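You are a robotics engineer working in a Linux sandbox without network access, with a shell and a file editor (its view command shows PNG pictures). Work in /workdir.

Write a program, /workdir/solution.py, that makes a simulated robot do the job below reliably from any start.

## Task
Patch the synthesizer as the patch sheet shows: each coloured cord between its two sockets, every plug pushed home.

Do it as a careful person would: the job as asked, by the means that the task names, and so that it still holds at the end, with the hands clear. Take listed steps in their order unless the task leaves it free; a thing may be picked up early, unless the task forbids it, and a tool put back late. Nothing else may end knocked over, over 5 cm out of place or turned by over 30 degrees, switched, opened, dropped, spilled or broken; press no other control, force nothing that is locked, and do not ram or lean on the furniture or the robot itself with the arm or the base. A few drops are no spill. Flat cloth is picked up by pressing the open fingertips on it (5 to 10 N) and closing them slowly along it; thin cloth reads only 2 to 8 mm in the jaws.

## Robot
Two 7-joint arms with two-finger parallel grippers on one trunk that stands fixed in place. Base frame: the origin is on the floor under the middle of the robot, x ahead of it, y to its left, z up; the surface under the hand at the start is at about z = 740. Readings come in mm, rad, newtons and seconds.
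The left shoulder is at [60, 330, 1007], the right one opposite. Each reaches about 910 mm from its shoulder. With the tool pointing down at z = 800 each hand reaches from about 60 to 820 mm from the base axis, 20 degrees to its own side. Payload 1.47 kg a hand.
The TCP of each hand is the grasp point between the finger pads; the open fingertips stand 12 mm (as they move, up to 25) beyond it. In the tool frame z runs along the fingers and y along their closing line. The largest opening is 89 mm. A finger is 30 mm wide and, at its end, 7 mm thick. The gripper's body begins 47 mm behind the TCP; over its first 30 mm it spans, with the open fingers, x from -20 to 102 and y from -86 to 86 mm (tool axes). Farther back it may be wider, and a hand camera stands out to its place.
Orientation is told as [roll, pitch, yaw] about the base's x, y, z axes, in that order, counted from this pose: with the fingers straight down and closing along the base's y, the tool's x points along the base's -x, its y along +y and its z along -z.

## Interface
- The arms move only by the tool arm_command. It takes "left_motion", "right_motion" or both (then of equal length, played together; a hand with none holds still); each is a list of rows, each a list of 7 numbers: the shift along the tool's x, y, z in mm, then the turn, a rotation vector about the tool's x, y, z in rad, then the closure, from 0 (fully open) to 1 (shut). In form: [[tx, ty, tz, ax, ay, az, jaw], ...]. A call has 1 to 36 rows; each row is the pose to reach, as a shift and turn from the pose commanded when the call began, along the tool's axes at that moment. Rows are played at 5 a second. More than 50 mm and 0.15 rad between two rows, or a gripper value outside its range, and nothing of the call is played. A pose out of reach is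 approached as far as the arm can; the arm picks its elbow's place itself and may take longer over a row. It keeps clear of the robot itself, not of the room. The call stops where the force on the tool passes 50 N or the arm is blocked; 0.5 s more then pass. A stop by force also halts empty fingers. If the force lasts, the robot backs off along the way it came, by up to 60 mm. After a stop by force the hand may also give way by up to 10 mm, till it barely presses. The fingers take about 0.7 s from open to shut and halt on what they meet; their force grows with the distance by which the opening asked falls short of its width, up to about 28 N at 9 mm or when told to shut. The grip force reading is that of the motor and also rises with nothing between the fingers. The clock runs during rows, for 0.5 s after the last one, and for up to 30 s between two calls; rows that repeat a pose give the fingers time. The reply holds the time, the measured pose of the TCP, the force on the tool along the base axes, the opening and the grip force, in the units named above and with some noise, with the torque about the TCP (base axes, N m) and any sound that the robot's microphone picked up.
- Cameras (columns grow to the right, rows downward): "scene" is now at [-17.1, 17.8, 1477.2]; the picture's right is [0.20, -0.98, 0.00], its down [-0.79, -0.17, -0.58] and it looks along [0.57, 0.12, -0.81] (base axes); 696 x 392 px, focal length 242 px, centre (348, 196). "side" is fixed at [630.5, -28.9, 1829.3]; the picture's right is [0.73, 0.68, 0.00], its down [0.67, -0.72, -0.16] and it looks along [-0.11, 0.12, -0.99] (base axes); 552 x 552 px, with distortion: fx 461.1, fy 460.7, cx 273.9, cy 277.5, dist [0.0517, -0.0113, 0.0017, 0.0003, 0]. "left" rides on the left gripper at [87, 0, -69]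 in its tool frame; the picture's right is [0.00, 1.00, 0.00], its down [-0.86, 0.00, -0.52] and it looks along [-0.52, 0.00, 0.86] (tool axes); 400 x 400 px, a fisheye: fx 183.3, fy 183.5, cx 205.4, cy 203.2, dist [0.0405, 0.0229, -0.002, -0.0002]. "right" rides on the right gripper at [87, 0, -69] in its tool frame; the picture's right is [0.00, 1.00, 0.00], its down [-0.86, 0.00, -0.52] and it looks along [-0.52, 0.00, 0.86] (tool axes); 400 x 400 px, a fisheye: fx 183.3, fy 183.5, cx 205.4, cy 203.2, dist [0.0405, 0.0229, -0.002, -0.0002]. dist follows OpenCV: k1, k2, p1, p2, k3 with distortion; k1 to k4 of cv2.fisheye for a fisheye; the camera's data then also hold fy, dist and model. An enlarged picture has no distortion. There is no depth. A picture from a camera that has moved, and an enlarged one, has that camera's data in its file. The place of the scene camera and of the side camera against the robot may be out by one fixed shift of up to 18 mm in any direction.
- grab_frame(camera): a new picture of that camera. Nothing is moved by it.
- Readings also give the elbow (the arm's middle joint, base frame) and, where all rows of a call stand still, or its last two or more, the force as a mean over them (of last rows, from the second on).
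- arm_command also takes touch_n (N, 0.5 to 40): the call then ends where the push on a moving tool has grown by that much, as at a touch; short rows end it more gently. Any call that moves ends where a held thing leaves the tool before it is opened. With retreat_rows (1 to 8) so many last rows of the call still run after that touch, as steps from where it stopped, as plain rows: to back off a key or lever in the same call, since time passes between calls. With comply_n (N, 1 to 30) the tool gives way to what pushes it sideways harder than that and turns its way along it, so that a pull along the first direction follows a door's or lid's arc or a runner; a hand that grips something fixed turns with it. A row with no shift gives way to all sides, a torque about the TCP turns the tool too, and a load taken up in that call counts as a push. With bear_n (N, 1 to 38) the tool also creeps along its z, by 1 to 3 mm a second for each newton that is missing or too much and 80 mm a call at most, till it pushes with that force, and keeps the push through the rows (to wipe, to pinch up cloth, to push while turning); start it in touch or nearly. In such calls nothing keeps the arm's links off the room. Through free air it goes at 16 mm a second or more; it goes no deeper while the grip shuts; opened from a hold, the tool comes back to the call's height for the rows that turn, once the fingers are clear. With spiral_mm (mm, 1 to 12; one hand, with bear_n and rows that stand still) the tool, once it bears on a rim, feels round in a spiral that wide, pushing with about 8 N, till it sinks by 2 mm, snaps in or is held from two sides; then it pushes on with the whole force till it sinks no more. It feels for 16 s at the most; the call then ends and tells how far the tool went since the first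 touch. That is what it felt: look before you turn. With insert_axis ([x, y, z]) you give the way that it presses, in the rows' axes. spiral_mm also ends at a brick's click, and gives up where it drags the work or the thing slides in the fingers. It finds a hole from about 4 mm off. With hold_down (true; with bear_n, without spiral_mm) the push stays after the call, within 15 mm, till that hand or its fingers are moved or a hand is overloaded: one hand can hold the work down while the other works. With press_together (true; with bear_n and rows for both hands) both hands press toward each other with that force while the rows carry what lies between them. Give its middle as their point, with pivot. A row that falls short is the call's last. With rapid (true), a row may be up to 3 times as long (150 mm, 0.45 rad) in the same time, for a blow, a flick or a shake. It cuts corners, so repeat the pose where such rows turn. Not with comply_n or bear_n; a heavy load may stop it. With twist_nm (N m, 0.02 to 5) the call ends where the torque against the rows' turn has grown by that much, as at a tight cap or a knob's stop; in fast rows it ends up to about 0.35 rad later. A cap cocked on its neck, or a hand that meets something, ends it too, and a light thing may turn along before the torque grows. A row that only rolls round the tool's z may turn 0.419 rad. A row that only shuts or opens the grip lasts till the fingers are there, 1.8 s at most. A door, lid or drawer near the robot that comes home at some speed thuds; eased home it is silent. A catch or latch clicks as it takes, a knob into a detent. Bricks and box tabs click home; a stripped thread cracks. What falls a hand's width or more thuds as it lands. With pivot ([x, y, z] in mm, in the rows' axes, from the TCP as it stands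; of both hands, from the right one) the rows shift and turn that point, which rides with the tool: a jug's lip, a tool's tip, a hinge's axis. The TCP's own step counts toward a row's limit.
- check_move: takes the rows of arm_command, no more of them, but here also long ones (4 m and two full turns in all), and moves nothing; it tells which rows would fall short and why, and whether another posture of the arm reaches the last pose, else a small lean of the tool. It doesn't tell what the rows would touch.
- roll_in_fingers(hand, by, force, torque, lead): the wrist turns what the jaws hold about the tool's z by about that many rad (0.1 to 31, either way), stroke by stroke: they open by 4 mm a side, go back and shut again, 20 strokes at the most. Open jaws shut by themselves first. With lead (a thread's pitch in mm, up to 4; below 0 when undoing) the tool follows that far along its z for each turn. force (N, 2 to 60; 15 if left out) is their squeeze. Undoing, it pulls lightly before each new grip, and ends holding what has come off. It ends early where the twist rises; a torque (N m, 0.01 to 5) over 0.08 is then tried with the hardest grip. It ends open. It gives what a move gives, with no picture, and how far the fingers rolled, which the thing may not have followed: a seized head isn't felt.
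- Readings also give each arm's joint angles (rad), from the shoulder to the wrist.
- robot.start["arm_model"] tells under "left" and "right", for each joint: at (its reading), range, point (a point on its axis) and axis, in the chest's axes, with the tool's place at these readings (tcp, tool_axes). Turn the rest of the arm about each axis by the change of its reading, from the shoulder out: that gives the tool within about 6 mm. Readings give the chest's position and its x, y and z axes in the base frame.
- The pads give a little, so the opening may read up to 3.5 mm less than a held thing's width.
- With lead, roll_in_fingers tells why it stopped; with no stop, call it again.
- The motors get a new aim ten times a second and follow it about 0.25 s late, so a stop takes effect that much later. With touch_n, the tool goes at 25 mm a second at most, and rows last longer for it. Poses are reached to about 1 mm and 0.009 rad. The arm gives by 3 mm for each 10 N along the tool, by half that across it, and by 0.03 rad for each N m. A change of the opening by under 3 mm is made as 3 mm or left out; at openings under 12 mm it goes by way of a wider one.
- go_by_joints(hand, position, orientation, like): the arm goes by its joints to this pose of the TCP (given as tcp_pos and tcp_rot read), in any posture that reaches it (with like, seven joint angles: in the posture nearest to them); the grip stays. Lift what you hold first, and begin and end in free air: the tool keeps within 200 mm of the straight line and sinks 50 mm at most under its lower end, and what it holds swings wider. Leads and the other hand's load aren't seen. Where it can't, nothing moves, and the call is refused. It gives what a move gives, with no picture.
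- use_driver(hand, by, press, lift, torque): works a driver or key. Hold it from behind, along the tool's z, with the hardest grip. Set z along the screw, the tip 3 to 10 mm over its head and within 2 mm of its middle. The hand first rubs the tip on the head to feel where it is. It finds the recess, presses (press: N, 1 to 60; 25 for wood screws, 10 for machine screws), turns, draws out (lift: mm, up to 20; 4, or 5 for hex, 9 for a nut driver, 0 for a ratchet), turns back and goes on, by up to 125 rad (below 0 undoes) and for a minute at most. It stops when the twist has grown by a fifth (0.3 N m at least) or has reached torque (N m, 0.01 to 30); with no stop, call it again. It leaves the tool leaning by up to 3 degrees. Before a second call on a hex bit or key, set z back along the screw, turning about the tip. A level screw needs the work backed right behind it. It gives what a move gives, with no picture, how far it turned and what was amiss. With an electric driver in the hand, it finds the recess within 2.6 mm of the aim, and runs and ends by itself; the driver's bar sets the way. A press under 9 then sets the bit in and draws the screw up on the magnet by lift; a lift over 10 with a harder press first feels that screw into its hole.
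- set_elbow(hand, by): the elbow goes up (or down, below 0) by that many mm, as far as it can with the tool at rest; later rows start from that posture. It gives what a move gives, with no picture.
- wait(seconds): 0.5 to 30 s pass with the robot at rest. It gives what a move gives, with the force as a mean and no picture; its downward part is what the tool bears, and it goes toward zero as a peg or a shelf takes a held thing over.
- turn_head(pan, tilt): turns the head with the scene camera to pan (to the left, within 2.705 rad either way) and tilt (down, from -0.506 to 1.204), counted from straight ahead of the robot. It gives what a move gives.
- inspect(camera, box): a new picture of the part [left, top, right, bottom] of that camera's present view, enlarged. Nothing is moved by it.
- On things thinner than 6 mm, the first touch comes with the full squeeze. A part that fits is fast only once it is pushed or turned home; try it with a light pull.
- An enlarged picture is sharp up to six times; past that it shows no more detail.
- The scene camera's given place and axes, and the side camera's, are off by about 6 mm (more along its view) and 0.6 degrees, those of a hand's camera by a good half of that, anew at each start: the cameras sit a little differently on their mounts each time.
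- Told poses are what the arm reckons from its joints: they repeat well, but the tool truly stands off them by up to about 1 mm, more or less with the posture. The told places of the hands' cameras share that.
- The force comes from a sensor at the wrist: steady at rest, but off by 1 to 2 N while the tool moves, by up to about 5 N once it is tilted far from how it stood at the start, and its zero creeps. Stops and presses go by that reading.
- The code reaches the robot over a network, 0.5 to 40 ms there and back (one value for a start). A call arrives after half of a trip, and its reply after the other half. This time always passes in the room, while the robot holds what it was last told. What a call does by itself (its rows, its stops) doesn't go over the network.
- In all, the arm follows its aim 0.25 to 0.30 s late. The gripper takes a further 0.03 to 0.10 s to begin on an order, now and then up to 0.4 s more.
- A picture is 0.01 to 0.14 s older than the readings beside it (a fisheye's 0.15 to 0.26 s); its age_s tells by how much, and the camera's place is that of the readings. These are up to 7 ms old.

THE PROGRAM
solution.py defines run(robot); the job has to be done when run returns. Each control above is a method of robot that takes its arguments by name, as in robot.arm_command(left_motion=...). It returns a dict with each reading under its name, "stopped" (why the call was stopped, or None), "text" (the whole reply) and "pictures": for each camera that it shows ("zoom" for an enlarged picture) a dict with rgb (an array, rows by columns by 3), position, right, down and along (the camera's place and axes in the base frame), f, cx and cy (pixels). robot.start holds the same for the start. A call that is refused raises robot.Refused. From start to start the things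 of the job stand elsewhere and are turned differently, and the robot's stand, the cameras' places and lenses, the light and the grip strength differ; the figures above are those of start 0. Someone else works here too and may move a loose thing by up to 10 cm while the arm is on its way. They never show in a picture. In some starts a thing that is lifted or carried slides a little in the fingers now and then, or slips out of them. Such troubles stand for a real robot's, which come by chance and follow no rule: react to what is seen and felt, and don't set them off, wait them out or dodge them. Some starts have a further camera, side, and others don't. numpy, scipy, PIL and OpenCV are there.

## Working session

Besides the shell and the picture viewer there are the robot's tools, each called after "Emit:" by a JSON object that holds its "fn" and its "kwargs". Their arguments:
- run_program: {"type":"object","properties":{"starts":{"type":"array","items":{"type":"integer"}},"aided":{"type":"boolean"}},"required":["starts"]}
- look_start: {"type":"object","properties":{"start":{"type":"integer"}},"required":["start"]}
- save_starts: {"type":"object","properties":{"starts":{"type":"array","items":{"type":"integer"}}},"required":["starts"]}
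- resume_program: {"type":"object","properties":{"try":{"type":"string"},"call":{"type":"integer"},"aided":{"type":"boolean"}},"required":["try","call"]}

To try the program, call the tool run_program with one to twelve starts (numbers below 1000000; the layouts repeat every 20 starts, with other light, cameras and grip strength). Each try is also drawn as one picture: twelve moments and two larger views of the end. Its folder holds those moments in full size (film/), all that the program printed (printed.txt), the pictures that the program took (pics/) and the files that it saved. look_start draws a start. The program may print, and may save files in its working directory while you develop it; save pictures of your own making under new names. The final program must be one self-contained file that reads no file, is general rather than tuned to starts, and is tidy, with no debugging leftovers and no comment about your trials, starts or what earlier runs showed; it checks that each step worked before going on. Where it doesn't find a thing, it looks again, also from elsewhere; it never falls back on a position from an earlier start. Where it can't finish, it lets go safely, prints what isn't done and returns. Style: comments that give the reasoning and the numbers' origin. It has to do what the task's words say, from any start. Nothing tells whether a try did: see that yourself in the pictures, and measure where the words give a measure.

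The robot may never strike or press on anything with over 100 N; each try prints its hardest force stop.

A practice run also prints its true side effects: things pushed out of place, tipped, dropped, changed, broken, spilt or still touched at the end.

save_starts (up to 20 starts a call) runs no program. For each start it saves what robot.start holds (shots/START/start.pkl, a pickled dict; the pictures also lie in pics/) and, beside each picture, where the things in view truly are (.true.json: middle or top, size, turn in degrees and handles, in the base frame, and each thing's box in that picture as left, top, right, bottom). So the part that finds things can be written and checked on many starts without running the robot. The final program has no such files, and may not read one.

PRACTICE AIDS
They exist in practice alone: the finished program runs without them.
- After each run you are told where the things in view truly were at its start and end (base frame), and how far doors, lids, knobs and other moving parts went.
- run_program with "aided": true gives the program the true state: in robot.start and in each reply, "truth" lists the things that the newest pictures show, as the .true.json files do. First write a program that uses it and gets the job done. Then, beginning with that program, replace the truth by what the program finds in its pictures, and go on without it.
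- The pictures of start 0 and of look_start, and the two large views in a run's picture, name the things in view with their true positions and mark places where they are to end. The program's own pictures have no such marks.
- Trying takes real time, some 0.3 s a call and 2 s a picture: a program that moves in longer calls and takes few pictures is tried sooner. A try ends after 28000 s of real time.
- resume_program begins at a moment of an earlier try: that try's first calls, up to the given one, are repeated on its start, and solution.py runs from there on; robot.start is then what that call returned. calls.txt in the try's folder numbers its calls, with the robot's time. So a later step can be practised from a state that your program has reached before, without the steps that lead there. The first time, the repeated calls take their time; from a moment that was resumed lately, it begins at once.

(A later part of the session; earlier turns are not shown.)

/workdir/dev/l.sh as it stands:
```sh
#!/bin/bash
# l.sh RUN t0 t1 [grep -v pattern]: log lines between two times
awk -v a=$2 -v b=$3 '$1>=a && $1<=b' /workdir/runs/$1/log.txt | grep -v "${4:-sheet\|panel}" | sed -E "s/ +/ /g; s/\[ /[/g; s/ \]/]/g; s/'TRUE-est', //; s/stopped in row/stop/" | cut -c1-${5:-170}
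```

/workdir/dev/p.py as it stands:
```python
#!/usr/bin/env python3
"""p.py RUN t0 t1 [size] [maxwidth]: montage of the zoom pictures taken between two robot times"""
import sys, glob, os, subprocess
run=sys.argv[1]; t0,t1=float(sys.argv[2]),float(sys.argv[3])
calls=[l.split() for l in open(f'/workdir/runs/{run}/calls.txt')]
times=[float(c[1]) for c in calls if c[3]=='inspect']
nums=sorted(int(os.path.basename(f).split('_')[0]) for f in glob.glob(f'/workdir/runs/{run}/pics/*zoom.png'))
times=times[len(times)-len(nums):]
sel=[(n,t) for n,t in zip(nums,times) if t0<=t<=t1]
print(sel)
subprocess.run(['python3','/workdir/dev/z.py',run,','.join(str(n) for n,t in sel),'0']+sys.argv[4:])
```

```bash
cd /workdir && grep -c SNAG runs/028_start*/log.txt; grep -h -E "SNAG" runs/028_start{0,1,2,4,5,7,10,13}/log.txt | cut -c1-160 | head -60
```

```text
runs/028_start0/log.txt:1
runs/028_start1/log.txt:0
runs/028_start10/log.txt:0
runs/028_start11/log.txt:2
runs/028_start13/log.txt:3
runs/028_start16/log.txt:15
runs/028_start2/log.txt:1
runs/028_start3/log.txt:1
runs/028_start4/log.txt:2
runs/028_start5/log.txt:1
runs/028_start6/log.txt:5
runs/028_start7/log.txt:0
1007.4 SNAG 0 [ 585.5 -120.7  857.1] [-0.2 -0.1 -0.7] [0.14 0.18 0.7 ]
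1311.0 SNAG 0 [606.  -14.6 867.1] [-0.4  0.3  0.1] [-0.23  0.45 -0.1 ]
 516.8 SNAG 0 [563.2 -70.5 848. ] [-0.1  0.2 -0.7] [0.16 0.16 0.7 ]
 700.4 SNAG 0 [602.1 -63.4 881.7] [ 0.1  0.3 -0.1] [-0.31 -0.05  0.1 ]
1248.4 SNAG 0 [682.7  83.4 824.8] [0.6 0.6 0.5] [ 0.93  0.23 -0.23]
 745.3 SNAG 0 [538.  -71.6 861.4] [ 0.2 -0.4 -1.4] [ 0.02 -0.36  1.42]
1025.5 SNAG 0 [532.4 109.4 828.3] [ 2.3  0.2 -0.4] [-0.64 -2.23  0.33]
1029.0 SNAG 1 [530.   96.8 829.4] [2.2 0.4 2.1] [-0.45 -2.1  -2.19]
```

```bash
cd /workdir && grep standing runs/028_start3/log.txt | head -11 | cut -c1-250; cat dev/pp.py; python3 dev/pp.py 500 2000 028_start3:930:931 028_start3:852:852.5 028_start3:936:982
```

```text
  31.7 standing 
 119.6 standing b22:1.00/0.6/0.95R
 219.7 standing b22:1.00/0.9/0.98R b03:1.00/0.1/0.81
 304.3 standing b22:1.00/0.9/0.99R b03:1.00/-1.1/0.78 g23:1.00/1.2/0.89R
 392.0 standing b22:1.00/0.8/0.97R b03:1.00/-1.1/0.77 g23:1.00/1.5/0.92R g05:1.00/1.8/0.53
 500.1 standing b22:1.00/0.7/0.97R b03:0.66/8.2/0.55 g23:1.00/1.7/0.93R g05:1.00/1.2/0.75 p13:0.23/8.6/0.19
 579.3 standing b22:0.67/0.5/0.83R b03:0.75/2.1/0.56 g23:1.00/1.5/0.93R g05:1.00/1.2/0.69 p13:0.18/6.9/0.17 p10:1.00/0.5/0.90R
 682.1 standing b22:1.00/0.7/0.99R b03:0.79/1.2/0.54 g23:1.00/1.5/0.93R g05:1.00/1.2/0.69R p13:0.18/14.6/0.24 p10:0.87/11.8/0.68 y21:0.67/-0.7/0.56
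 760.7 standing b22:1.00/0.7/0.97R b03:0.79/1.2/0.54 g23:1.00/1.4/0.92R g05:1.00/1.3/0.67R p13:0.17/13.6/0.27 p10:1.00/0.4/0.90R y21:0.67/-0.5/0.55 y04:1.00/-1.0/0.95
 852.1 standing b22:1.00/0.6/0.99R b03:0.78/1.2/0.53 g23:1.00/1.3/0.92R g05:0.62/1.7/0.54 p13:0.20/13.7/0.21 p10:1.00/0.4/0.90R y21:0.67/-0.4/0.55 y04:1.00/-1.3/0.97 o15:1.00/-1.0/0.99
 930.4 standing b22:1.00/0.7/0.97R b03:0.79/1.1/0.53 g23:1.00/1.4/0.91R g05:0.50/2.1/0.55 p10:1.00/0.5/0.91R y21:0.67/-0.7/0.55 y04:0.42/1.1/0.51 o15:1.00/-0.5/0.99 o14:0.88/11.5/0.76
#!/usr/bin/env python3
"""pp.py size maxwidth RUN:t0:t1 ...: stacked montages"""
import sys, subprocess, cv2, numpy as np
ims=[]
for a in sys.argv[3:]:
    r,t0,t1=a.split(':'); subprocess.run(['python3','/workdir/dev/p.py',r,t0,t1,sys.argv[1],sys.argv[2]]); ims.append(cv2.imread('/workdir/dev/a.png'))
w=max(i.shape[1] for i in ims)
cv2.imwrite('/workdir/dev/a.png',np.vstack([np.pad(i,((0,0),(0,w-i.shape[1]),(0,0))) for i in ims]))
[(554, 930.5)]
[(513, 852.2)]
[(558, 936.9), (578, 980.9), (579, 981.7)]
```

View /workdir/dev/a.png

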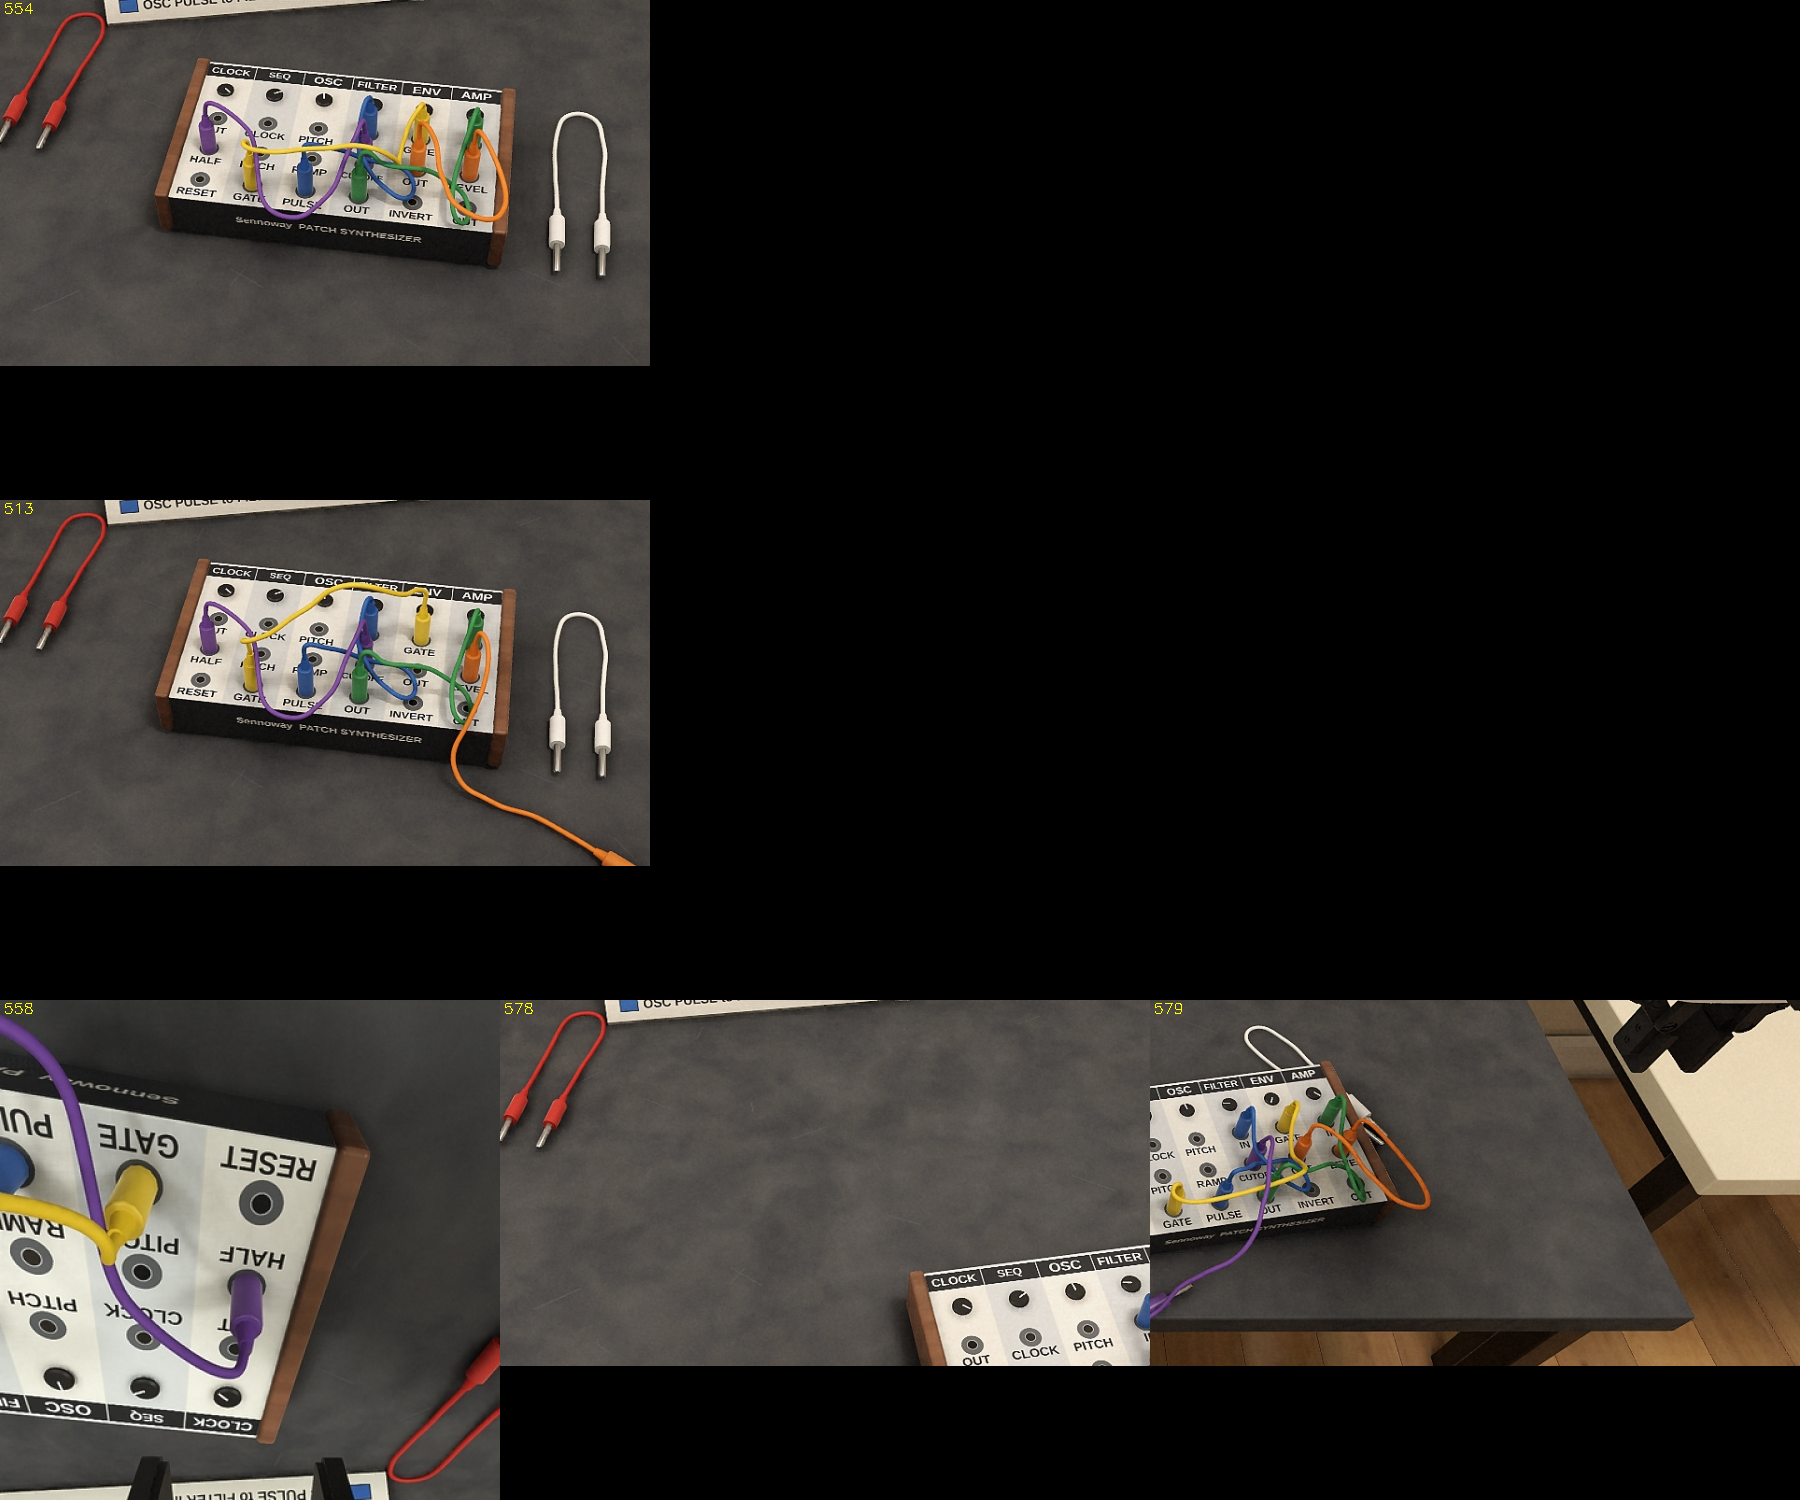

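```bash
cd /workdir && dev/l.sh 028_start16 600 760 'nudge|note' 200 | head -60
```

```text
 601.5 hover 13.6 [0. 0. -0.6] [0.56 0.54 0.1 1.46 -0.06 1.15 -0.73]
 601.5 track right 0.35 0.0
 604.3 ring [-0.13 -0.04 0.]
 605.7 aligned [0.3 -0.1 0.2] ([0.2, -0.4, -0.4], 54.0, 1)
 608.0 feel 0 0 stop 9 3.71 [0.3 0.1 0.1]
 609.2 nudge 4.0 7.21 [0.2 0.5 0.2]
 610.4 nudge 4.0 10.31 [-0.8 -0.3 2.6]
 611.6 nudge 4.0 13.01 [-1.6 -1. 4.3]
 612.8 nudge 4.0 15.71 [-1. -1. 4.6]
 614.0 note right [-1.4 -0.7 8.5] []
 614.0 nudge 4.0 17.21 [-1.7 -0.6 8.3]
 615.2 note right [-1.3 -1.9 11.2] []
 615.2 nudge 4.0 19.31 [-1.6 -1.8 11.]
 616.4 note right [-1.5 -0.9 12.6] []
 616.4 nudge 4.0 21.91 [-1.8 -0.8 12.4]
 617.6 note right [-1.9 -1.8 16.] []
 617.6 nudge 4.0 23.61 [-2.2 -1.7 15.8]
 618.8 note right [-0.9 -0.8 18.4] []
 618.8 nudge 3.72 24.7 [-1.2 -0.7 18.2]
 620.0 note right [-1.9 -1.3 20.1] []
 620.0 nudge 2.28 25.5 [-2.2 -1.2 19.9]
 621.2 note right [-0.6 -1.2 20.8] []
 621.2 nudge 1.26 25.6 [-0.9 -1.1 20.6]
 622.3 note right [-0.9 -0.6 21.7] []
 622.3 nudge 0.84 25.69 [-1.2 -0.5 21.5]
 623.5 note right [-0.9 -0.5 21.8] []
 623.5 nudge 0.3 25.69 [-1.2 -0.4 21.6]
 624.7 note right [0.8 0.1 21.] []
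 624.7 nudge 0.24 25.69 [0.5 0.2 20.8]
 626.1 note right [5.3 3.4 11.3] []
 626.1 nudge -7 25.69 [5. 3.5 11.1]
 627.5 nudge -5.55 25.69 [5.1 4.3 3.7]
 634.6 shove 7.5 27.0 [0.9 0.2 0.2]
 635.8 nudge 4.0 27.0 [-0.1 -1.2 5.]
 637.0 note right [-1.8 -3. 11.] []
 637.0 nudge 4.0 26.99 [-2.1 -2.9 10.8]
 638.1 note right [-1.9 -1.8 14.7] []
 638.1 nudge 4.0 27.38 [-2.2 -1.7 14.5]
 639.3 note right [-3.3 -3.6 20.4] []
 639.3 nudge 4.0 27.57 [-3.6 -3.5 20.2]
 640.5 note right [-3.2 -3.2 24.] []
 640.5 nudge 4.0 27.85 [-3.5 -3.1 23.8]
 641.7 note right [-3. -2. 28.5] []
 641.7 nudge 4.0 27.92 [-3.3 -1.9 28.3]
 642.9 note right [-4.3 -3.7 34.] []
 642.9 nudge 4.0 27.91 [-4.6 -3.6 33.8]
 644.1 note right [-1.5 -2.2 35.] []
 644.1 nudge 2.52 28.18 [-1.8 -2.1 34.8]
 645.3 note right [-1.7 -1.3 36.4] []
 645.3 nudge 1.92 29.28 [-2. -1.2 36.2]
 646.5 note right [-0.4 -0.3 36.7] []
 646.5 nudge 1.08 29.25 [-0.7 -0.2 36.5]
 647.7 note right [-1.3 -1.9 38.7] []
 647.7 nudge 0.9 29.25 [-1.6 -1.8 38.5]
 648.9 note right [-0.8 -0.5 38.1] []
 648.9 nudge 0.0 29.24 [-1.1 -0.4 37.9]
 650.1 note right [0.9 0. 37.5] []
 650.1 nudge 0.06 29.22 [0.6 0.1 37.3]
 651.5 note right [5.1 3.9 26.9] []
 651.5 nudge -7 29.35 [4.8 4. 26.7]
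```

```bash
cd /workdir && dev/l.sh 028_start6 740 900 'nudge' 200 | head -50; echo ...; dev/l.sh 028_start6 1200 1390 'nudge' 200 | head -60
```

```text
 740.9 examine [411.93 280.01 748.32] [-0.4 0.91 0.11] 1.0 moved [-3.94 -3. 1.32] ([-0.9, 1.0, -0.3], 25.0, 93)
 740.9 plan (2, 3) c5.5 [-0.04 0.09 -1.] [380. 75. 1020.] 120.0 0.45 0.0 20.0 30.0 tw 0.0
 746.3 down stop 7 [0.24 0.13 0.23] [-0.3 -0.5 -1.1]
 747.2 pinch 5.9 [-0.4 -0.7 -1.3]
 752.7 offered 5.9 [0.4 -3.4 -2.1] [0.29 0.22 -0.25 2.06 1. 1.88 -1.91]
 758.1 offer seen [-0.31 -0.65 4.2] [-0.02 -0.03 1.] 0.99 ([1.0, -1.0, 3.0], -44.0, 34)
 761.2 grip 13.5 [-0.3 0. 0.2] [0.5 -3.3 -1.7]
 783.8 hover 13.5 [-1. -0.1 -0.2] [0.24 0.3 0.09 1.92 -0.04 0.92 -0.01]
 783.8 track right 0.18 89.85
 787.3 ring [1.49 0.2 -0.]
 788.7 aligned [-0.6 -0.3 -0.1] ([0.5, -0.5, 2.6], -147.0, 0)
 791.0 feel 0 0 stop 9 4.52 [-0.7 0. -0.3]
 797.8 note right [-5.1 -1.5 11.8] []
 799.0 note right [-3.3 -1.4 14.7] []
 800.1 note right [-0.2 -0.5 10.8] []
 801.2 note right [-0.2 -0.1 11.] ['heard: snap']
 802.6 in 32.3 [3. 0.6 2.2] ([-0.4, -0.6, 1.0], -147.0, 0)
 813.0 ---- call 446
 813.0 track scene 0.62 90.9
 813.0 LEFT green (2, 3)
 813.0 standing r11:1.00/0.1/0.64 r02:1.00/0.1/0.99R y21:0.82/0.4/0.69 y04:1.00/0.2/0.99 p10:0.67/0.4/0.60 p13:1.00/0.2/0.88R w01:0.50/1.5/0.19 w00:0.79/-0.5/0.37
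 813.0 scan b(588,97,159|0.89) o(653,-462,-149|0.85) g(416,-206,144|0.85) b(574,60,160|0.85) o(633,-429,-151|0.84)
 813.0 PLAN green (2, 3) left c2.1 f1
 823.8 examine [414.82 -207.64 746.36] [-0.79 0.59 -0.18] 0.97 moved [-0.82 -1.55 -0.64] ([-0.8, 0.6, 0.6], -139.0, 82)
 823.8 plan (2, 3) c8.8 [0. -0. -1.] [320. -75. 1020.] 180.0 -0.45 -0.15 100.0 30.0 tw 0.0
 829.1 down stop 7 [0.23 0.01 0.2] [0. -1. -0.7]
 830.0 pinch 6.5 [-0.6 -1.1 -1.]
 835.2 note left [-0.2 -3. -0.8] ['heard: thud']
 835.2 stop left None [320.4 -106.4 1021.1] [3.63 -52.39 23.78] [-0.2 -3. -0.8] row 7 (left hand): the held thing left the tool; the commanded pose i
 835.2 TROUBLE the left hand did not get where it was sent (stop 7 (left hand): the held thing left the tool; the comman)
 841.3 ---- call 466
 841.3 track scene 0.63 0.0
 841.3 standing r11:1.00/0.3/0.66 r02:1.00/-0.2/0.99R y21:0.83/0.3/0.71 y04:1.00/0.4/0.99 p10:0.67/0.4/0.61 p13:1.00/0.1/0.89R w01:0.50/1.8/0.22 w00:0.79/-1.1/0.35
 841.3 scan b(588,97,159|0.89) o(633,-429,-151|0.88) b(574,60,159|0.87) o(654,-462,-150|0.83) g(309,-190,162|0.81)
 841.3 PLAN green (2, 3) left c11.5 f1
 852.1 examine [309.31 -192.96 746.31] [-0.96 0.29 0.03] 0.98 moved [0.13 -2.74 -0.69] ([-0.3, 1.0, 0.7], 74.0, 90)
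 852.1 plan (2, 3) c11.8 [-0.1 0.03 -1.] [320. -75. 1020.] 150.0 -0.45 0.0 40.0 30.0 tw 0.0
 857.3 down stop 7 [-0.26 -0.42 0.43] [-0.6 -0.9 -0.2]
 858.4 pinch 6.5 [-0.3 -1.4 -1.5]
 865.2 note left [1.3 -5.2 -1.2] ['heard: thud']
 865.2 stop left None [313.1 -70.6 1003.9] [-10.36 -14.27 8.48] [1.3 -5.2 -1.2] row 13 (left hand): the held thing left the tool; the commanded pose 
 865.2 TROUBLE the left hand did not get where it was sent (stop 13 (left hand): the held thing left the tool; the comma)
 871.6 ---- call 486
 871.6 track scene 0.72 61.25
 871.6 standing r11:0.63/0.7/0.70 r02:1.00/0.1/0.99R y21:0.93/1.2/0.70 y04:1.00/0.3/0.99 p10:0.67/-0.5/0.44 p13:1.00/0.1/0.87R w01:0.56/0.4/0.40 w00:0.69/7.7/0.33
 871.6 scan g(301,-65,118|0.91) o(633,-429,-151|0.88) b(588,97,160|0.87) o(653,-461,-151|0.84)
 871.6 PLAN orange (1, 4) right c5.9 f1
 883.0 examine [635.17 -427.09 747.88] [-0.87 -0.49 0.03] 0.98 moved [2.05 1.77 0.88] None
 883.0 plan (1, 5) c9.9 [0.09 0.05 -1.] [320. -220. 1020.] -150.0 3.59 0.3 -60.0 30.0 tw 0.0
 889.5 down stop 7 [0.1 -0.01 -0.97] [-0.8 -0.3 0.2]
...
1200.6 note right [-1.6 -1. 11.3] []
1201.8 note right [-0.4 -0.9 11.2] ['heard: snap']
1203.1 in 31.17 [2.9 0.5 2.2] ([1.0, -1.4, 1.0], 156.0, 1)
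1213.9 ---- call 674
1213.9 track scene 0.6 3.36
1213.9 standing r11:0.83/1.4/0.70 r02:1.00/0.0/0.99R y21:1.00/0.6/0.96 y04:0.87/2.3/0.61 p10:0.79/-0.2/0.50 p13:1.00/0.2/0.91R w01:0.54/0.3/0.41 w00:0.66/7.9/0.30 o15:1.00/-0.7/0.97 o14:1.00/0.6/0.95 
1213.9 scan g(300,-64,125|0.91)
1213.9 PLAN green (0, 5) left c18.3 f1
1224.4 examine [298.38 -66.32 745.47] [-0.57 0.82 -0.05] 0.97 moved [-1.57 -2.36 -1.53] ([-0.4, 1.3, 1.5], 35.0, 90)
1224.4 plan (0, 5) c13.5 [0. -0. -1.] [320. -220. 1020.] 150.0 0.45 0.0 100.0 30.0 tw 0.0
1229.8 down stop 7 [0.36 -0.46 0.3] [-0.3 -1.3 -1.]
1231.0 pinch 6.5 [-0.3 -1.2 -1.3]
1236.2 offered 6.5 [0. -3.4 -1.] [1.24 0.06 -0.35 2.24 1.87 0.85 -1.74]
1241.1 offer seen [-3.85 -7.96 -0.02] [0.24 0.5 0.83] 0.98 ([-0.0, 0.6, 0.8], -27.0, 56)
1244.5 grip 13.5 [0.4 0.2 0.4] [-0.6 -3.7 -1.2]
1252.6 note right [-0.4 11.6 -5.4] []
1265.6 stop right 7 [592.8 -264.5 891.7] [5.8 -9.63 6.39] [-0.6 -0.4 -0.1] [0.08 0.29 0.05 1.9 -0.04 0.94 -1.58]
1268.2 hover 13.5 [-0.3 -0.4 -0.2] [0.09 0.25 0.06 1.88 -0.03 1.01 -1.58]
1268.2 track right 0.35 116.62
1272.1 ring [-0.24 -1.91 0.]
1273.5 aligned [-0.3 -0.2 0.2] ([0.0, -0.3, 0.7], -87.0, 1)
1275.9 feel 0 0 stop 9 5.81 [0.4 -1.8 0.2]
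1281.6 note right [-3.5 -0.2 10.7] []
1282.7 note right [-4.4 -0.2 15.4] []
1283.9 note right [-3.7 -0.2 19.1] []
1285.0 note right [0.1 -0.2 14.4] []
1286.2 note right [-1.3 -0.1 15.3] []
1287.3 note right [-0.6 -0.3 17.4] ['heard: snap']
1289.8 in 31.11 [4.1 -0.3 2.5] ([0.6, -1.3, 0.0], -87.0, 0)
1292.8 stop right 4 [585.9 -350.3 839.] [-2.27 -0.58 -151.] [0.6 -0.5 0.5] row 4 (right hand): the force on the tool changed by as much as was a
1292.8 SNAG 0 [585.9 -350.3 839.] [0.7 -0.9 -0.1] [-1.01 0.53 0.11]
1295.2 stop right 4 [585. -341.9 824.3] [7.06 -35.89 -0.2] [2. -1.4 1.6] row 3 (right hand): the force on the tool changed by as much as was a
1305.0 ---- call 727
1305.0 track scene 0.6 2.23
1305.0 standing r11:1.00/0.2/0.86 r02:0.55/-0.4/0.63R y21:0.93/1.5/0.70 y04:1.00/-0.1/0.91 p10:1.00/0.4/0.86R p13:1.00/-0.3/0.85 w01:0.81/-12.8/0.21 w00:1.00/-1.2/0.40 o15:1.00/-1.3/0.85 o14:0.98/0.7/
1305.0 scan 
1305.0 UNPLUG green
1310.9 track right 0.22 2.96
1318.5 regrip 13.5 [2.1 -0.3 1.9]
1320.8 note right [4.7 -0.2 -10.5] []
1321.9 note right [3.3 -0.3 -12.7] []
1323.1 note right [-3.2 0.2 -13.6] []
1324.2 note right [-6.4 0.2 -2.9] ['heard: pop']
1348.1 stop right 4 [321.4 66.5 799.2] [1.4 -2.6 4.57] [0. -5. 1.] row 16 (right hand): the force on the tool changed by as much as was 
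1361.5 ---- call 751
1361.5 track scene 0.09 121.92
1361.5 LEFT red (1, 1)
1361.5 LEFT red (0, 2)
1361.5 LEFT yellow (2, 1)
1361.5 LEFT yellow (0, 4)
1361.5 LEFT purple (1, 0)
1361.5 LEFT purple (1, 3)
1361.5 LEFT orange (1, 5)
1361.5 LEFT orange (1, 4)
1361.5 LEFT blue (2, 2)
1361.5 LEFT blue (0, 3)
1361.5 standing w01:0.21/-4.6/0.24 w00:1.00/-5.8/0.37
1361.5 scan g(320,53,62|0.98) y(512,-78,169|0.90) o(416,-253,145|0.87) o(449,-216,153|0.86)
1361.5 PLAN green (2, 3) left c11.6 f1
1377.9 examine [317.97 50. 746.17] [0.46 0.89 0.04] 0.99 moved [-2.25 -3.18 -0.83] ([0.0, 1.0, 0.8], -27.0, 90)
```

```bash
cd /workdir && python3 dev/pp.py 450 2000 028_start6:725:741 028_start6:783:814 028_start6:835:842; ls runs/028_start6/ shots/6 shots/6/pics
```

```text
[(450, 730.9), (451, 732.3), (452, 732.7), (453, 733.1), (454, 733.6), (455, 734.4), (458, 739.6), (460, 740.9)]
[(478, 783.8), (480, 787.4), (496, 813.0)]
[(513, 835.2), (517, 841.3)]
runs/028_start6/:
calls.txt
film
film.png
log.txt
pics
printed.txt
solution.py
state_129.pkl
state_178.pkl
state_219.pkl
state_22.pkl
state_267.pkl
state_305.pkl
state_359.pkl
state_402.pkl
state_446.pkl
state_466.pkl
state_486.pkl
state_547.pkl
state_584.pkl
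state_634.pkl
state_674.pkl
state_727.pkl
state_751.pkl
state_770.pkl
state_793.pkl
state_807.pkl
state_826.pkl
state_840.pkl
state_859.pkl
state_86.pkl
state_878.pkl
state_892.pkl
state_903.pkl
state_914.pkl
state_925.pkl
state_959.pkl

shots/6:
pics
start.pkl

shots/6/pics:
000_left.json
000_left.png
000_left.true.json
000_right.json
000_right.png
000_right.true.json
000_scene.json
000_scene.png
000_scene.true.json
000_side.json
000_side.png
000_side.true.json
```

View /workdir/dev/a.png

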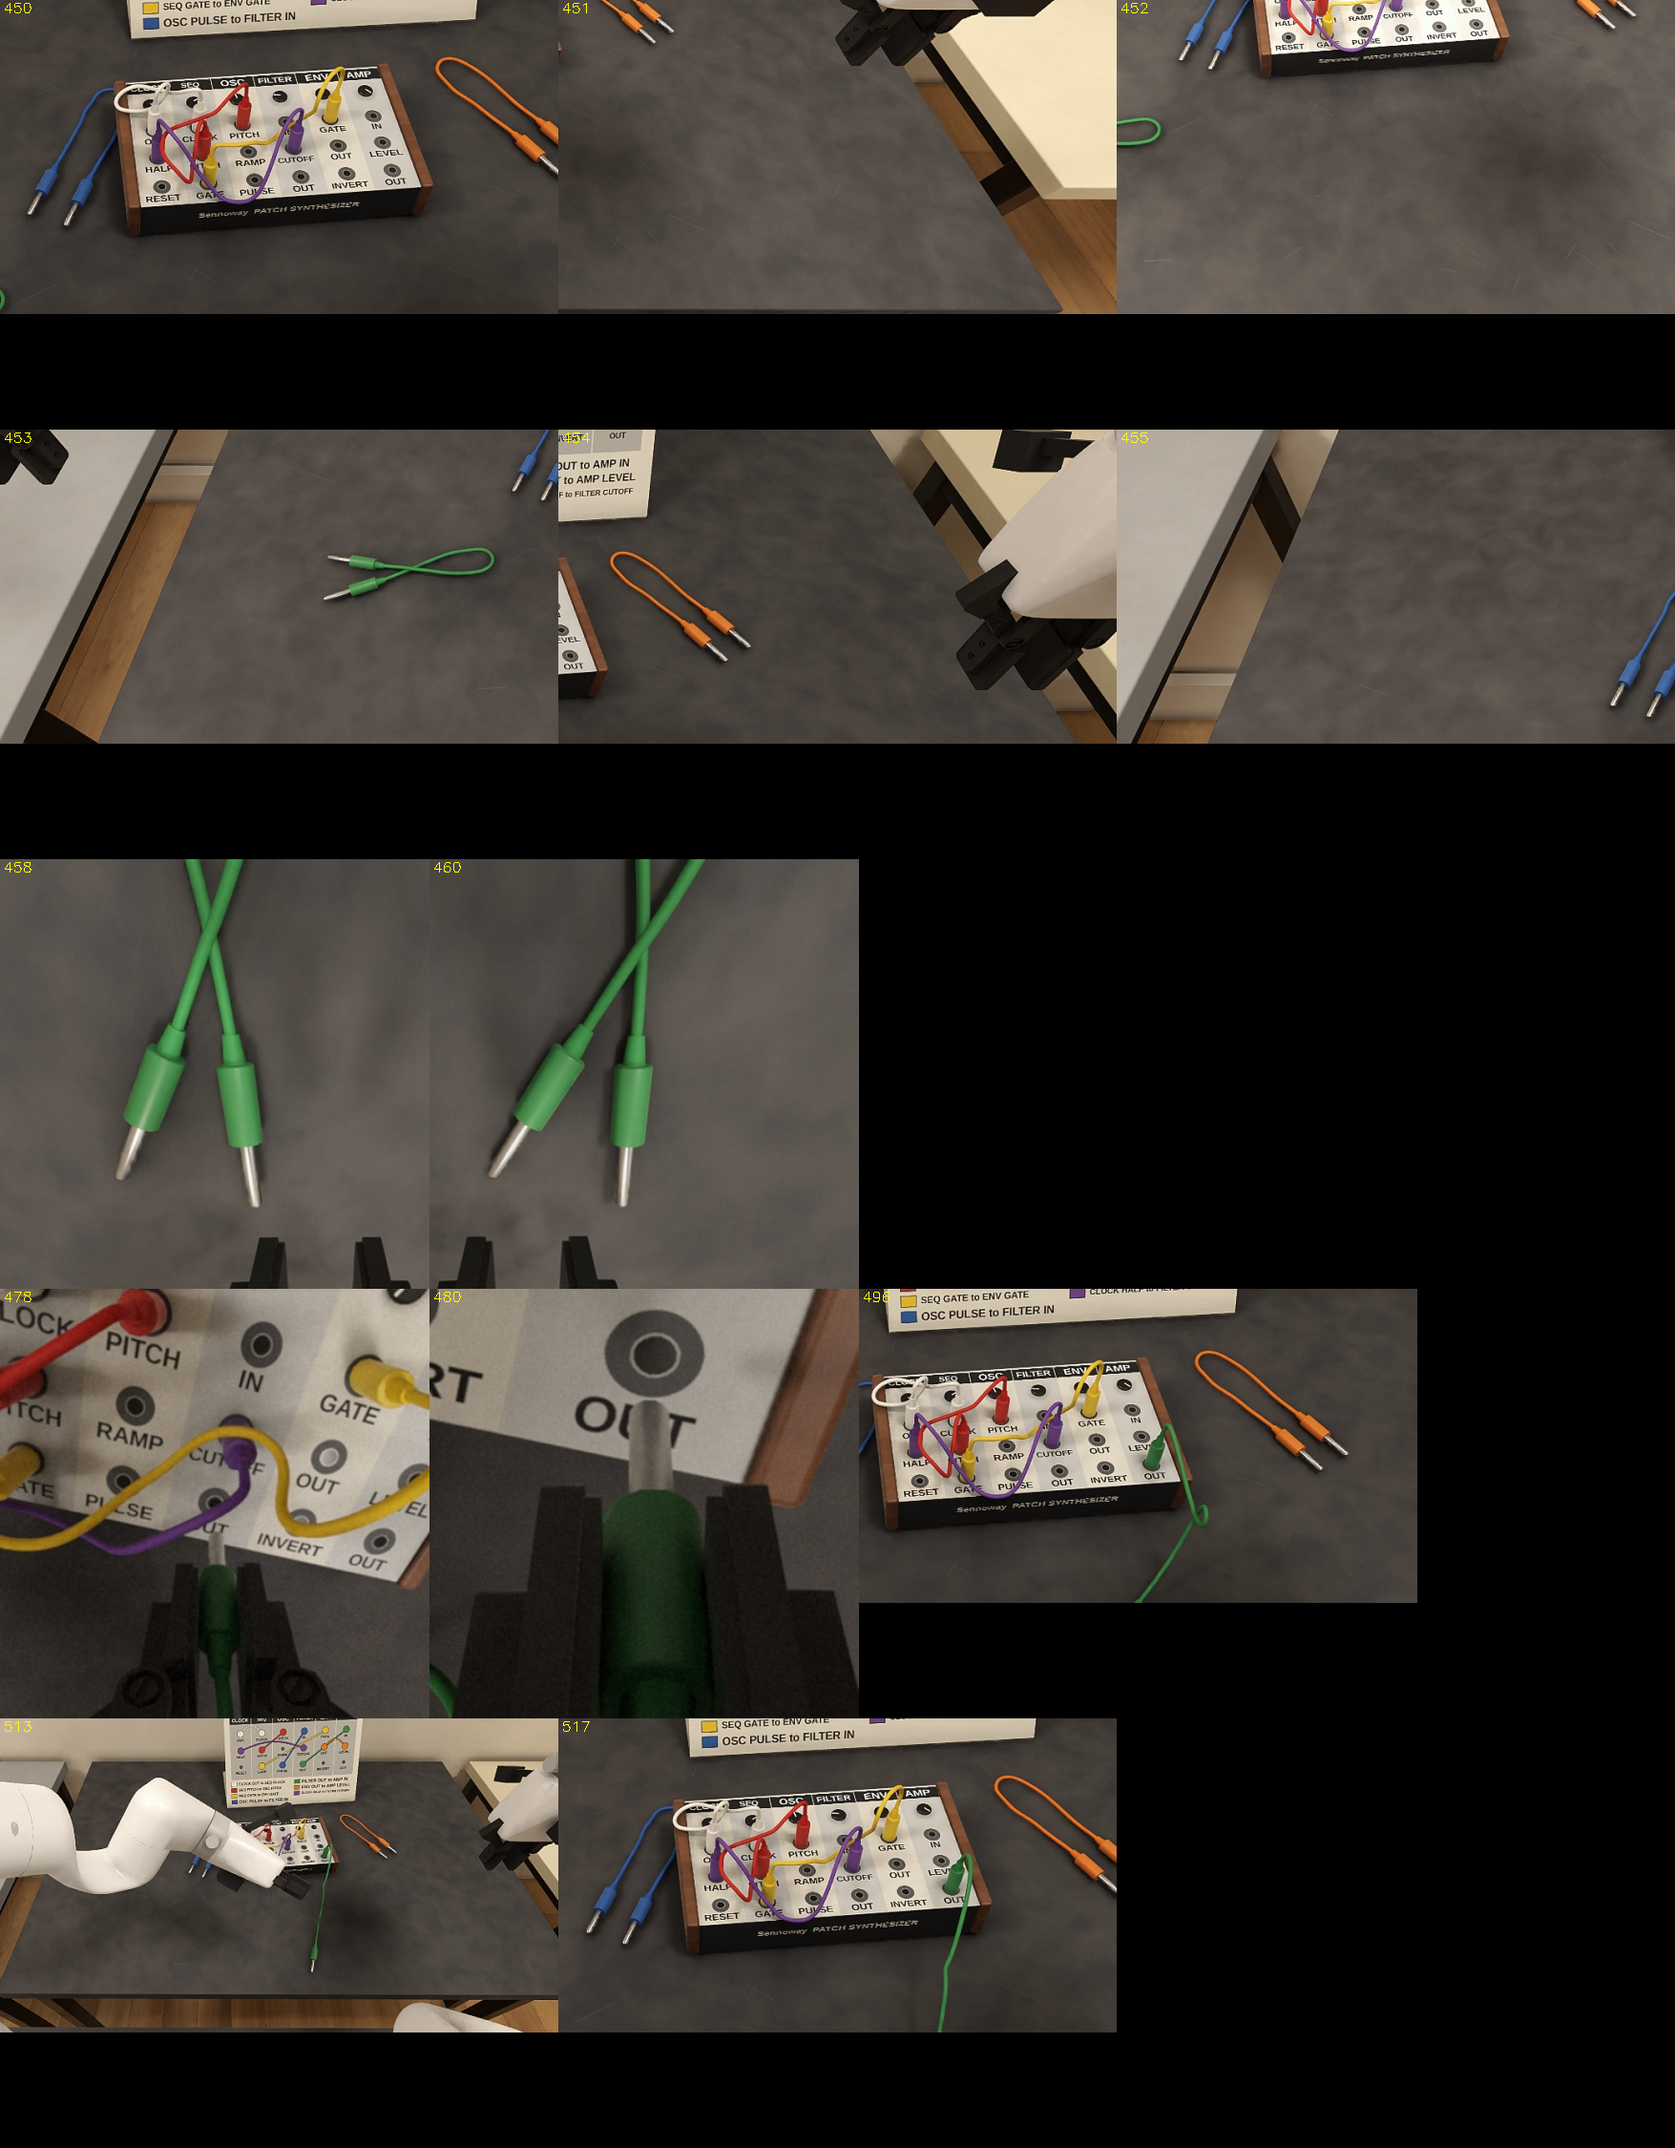

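```bash
cd /workdir && dev/l.sh 028_start16 651 765 'nudge\|note\|standing' 200 | head -40; echo; for r in runs/02[48]_start*; do awk -v r=$r '$2=="track" && ($5>9) {printf "%s %s %s %s %s; ", substr(r,6), $1,$3,$4,$5; n++; if(n>=2) exit} END{if(n)print ""}' $r/log.txt; done
```

```text
 659.1 stop right 10 [552. 29.8 828.9] [-2.5 -2.6 0.96] [-0.4 0. 3.7] row 7 (right hand): the force on the tool changed by as much as was a
 671.6 AGAIN
 677.8 track right 0.34 1.97
 681.4 ring [-0.2 0.09 0.]
 682.8 aligned [0.1 0. -0.7] ([0.4, 1.6, 0.6], 53.0, 3)
 685.4 feel 0 0 None 9.21 [0.5 -0.1 0.5]
 710.0 shove 7.5 27.61 [0.9 -0.9 -0.1]
 722.5 in 31.18 [6.2 4.8 2.4] ([-0.1, -0.0, 0.0], 53.0, 1)
 732.5 ---- call 417
 732.5 track scene 0.59 1.97
 732.5 scan r(473,51,70|0.93)
 732.5 UNPLUG red
 739.4 track right 0.37 0.0
 745.4 stop right 10 [555.6 32.2 846.5] [0.45 0.03 21.5] [0. -1.1 2.6] row 11 (right hand): the force on the tool changed by as much as was 
 745.4 TROUBLE the right hand did not get where it was sent (stop 11 (right hand): the force on the tool changed by as mu)
 753.8 ---- call 428
 753.8 track scene 0.59 1.97
 753.8 scan r(472,51,69|0.94)
 753.8 UNPLUG red
 758.8 track right 0.37 0.0
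 764.7 stop right 10 [556.1 31.7 844.3] [0.91 -0.32 19.3] [0.3 -0.1 0.7] row 11 (right hand): the force on the tool changed by as much as was 
 764.7 TROUBLE the right hand did not get where it was sent (stop 11 (right hand): the force on the tool changed by as mu)

024_start12 1506.8 scene 0.08 105.75; 024_start12 1512.9 left 0.04 132.06; 
024_start13 693.4 scene 0.03 102.76; 024_start13 715.1 scene 0.03 101.25; 
024_start16 1224.8 scene 0.52 30.73; 
024_start19 58.7 scene 0.89 10.37; 024_start19 1383.0 scene 0.73 55.34; 
028_start16 993.1 scene 0.05 179.21; 028_start16 1031.6 scene 0.05 179.21; 
028_start3 980.9 scene 0.08 122.07; 028_start3 1045.3 right 0.05 152.13; 
028_start6 783.8 right 0.18 89.85; 028_start6 813.0 scene 0.62 90.9; 
```

```bash
cd /workdir && python3 dev/pp.py 420 2000 028_start16:600:760
```

```text
[(366, 601.5), (368, 604.3), (412, 657.1), (426, 677.8), (428, 681.4), (465, 732.6), (466, 734.0), (469, 739.5), (473, 745.4), (476, 753.8), (477, 755.1), (480, 758.9)]
```

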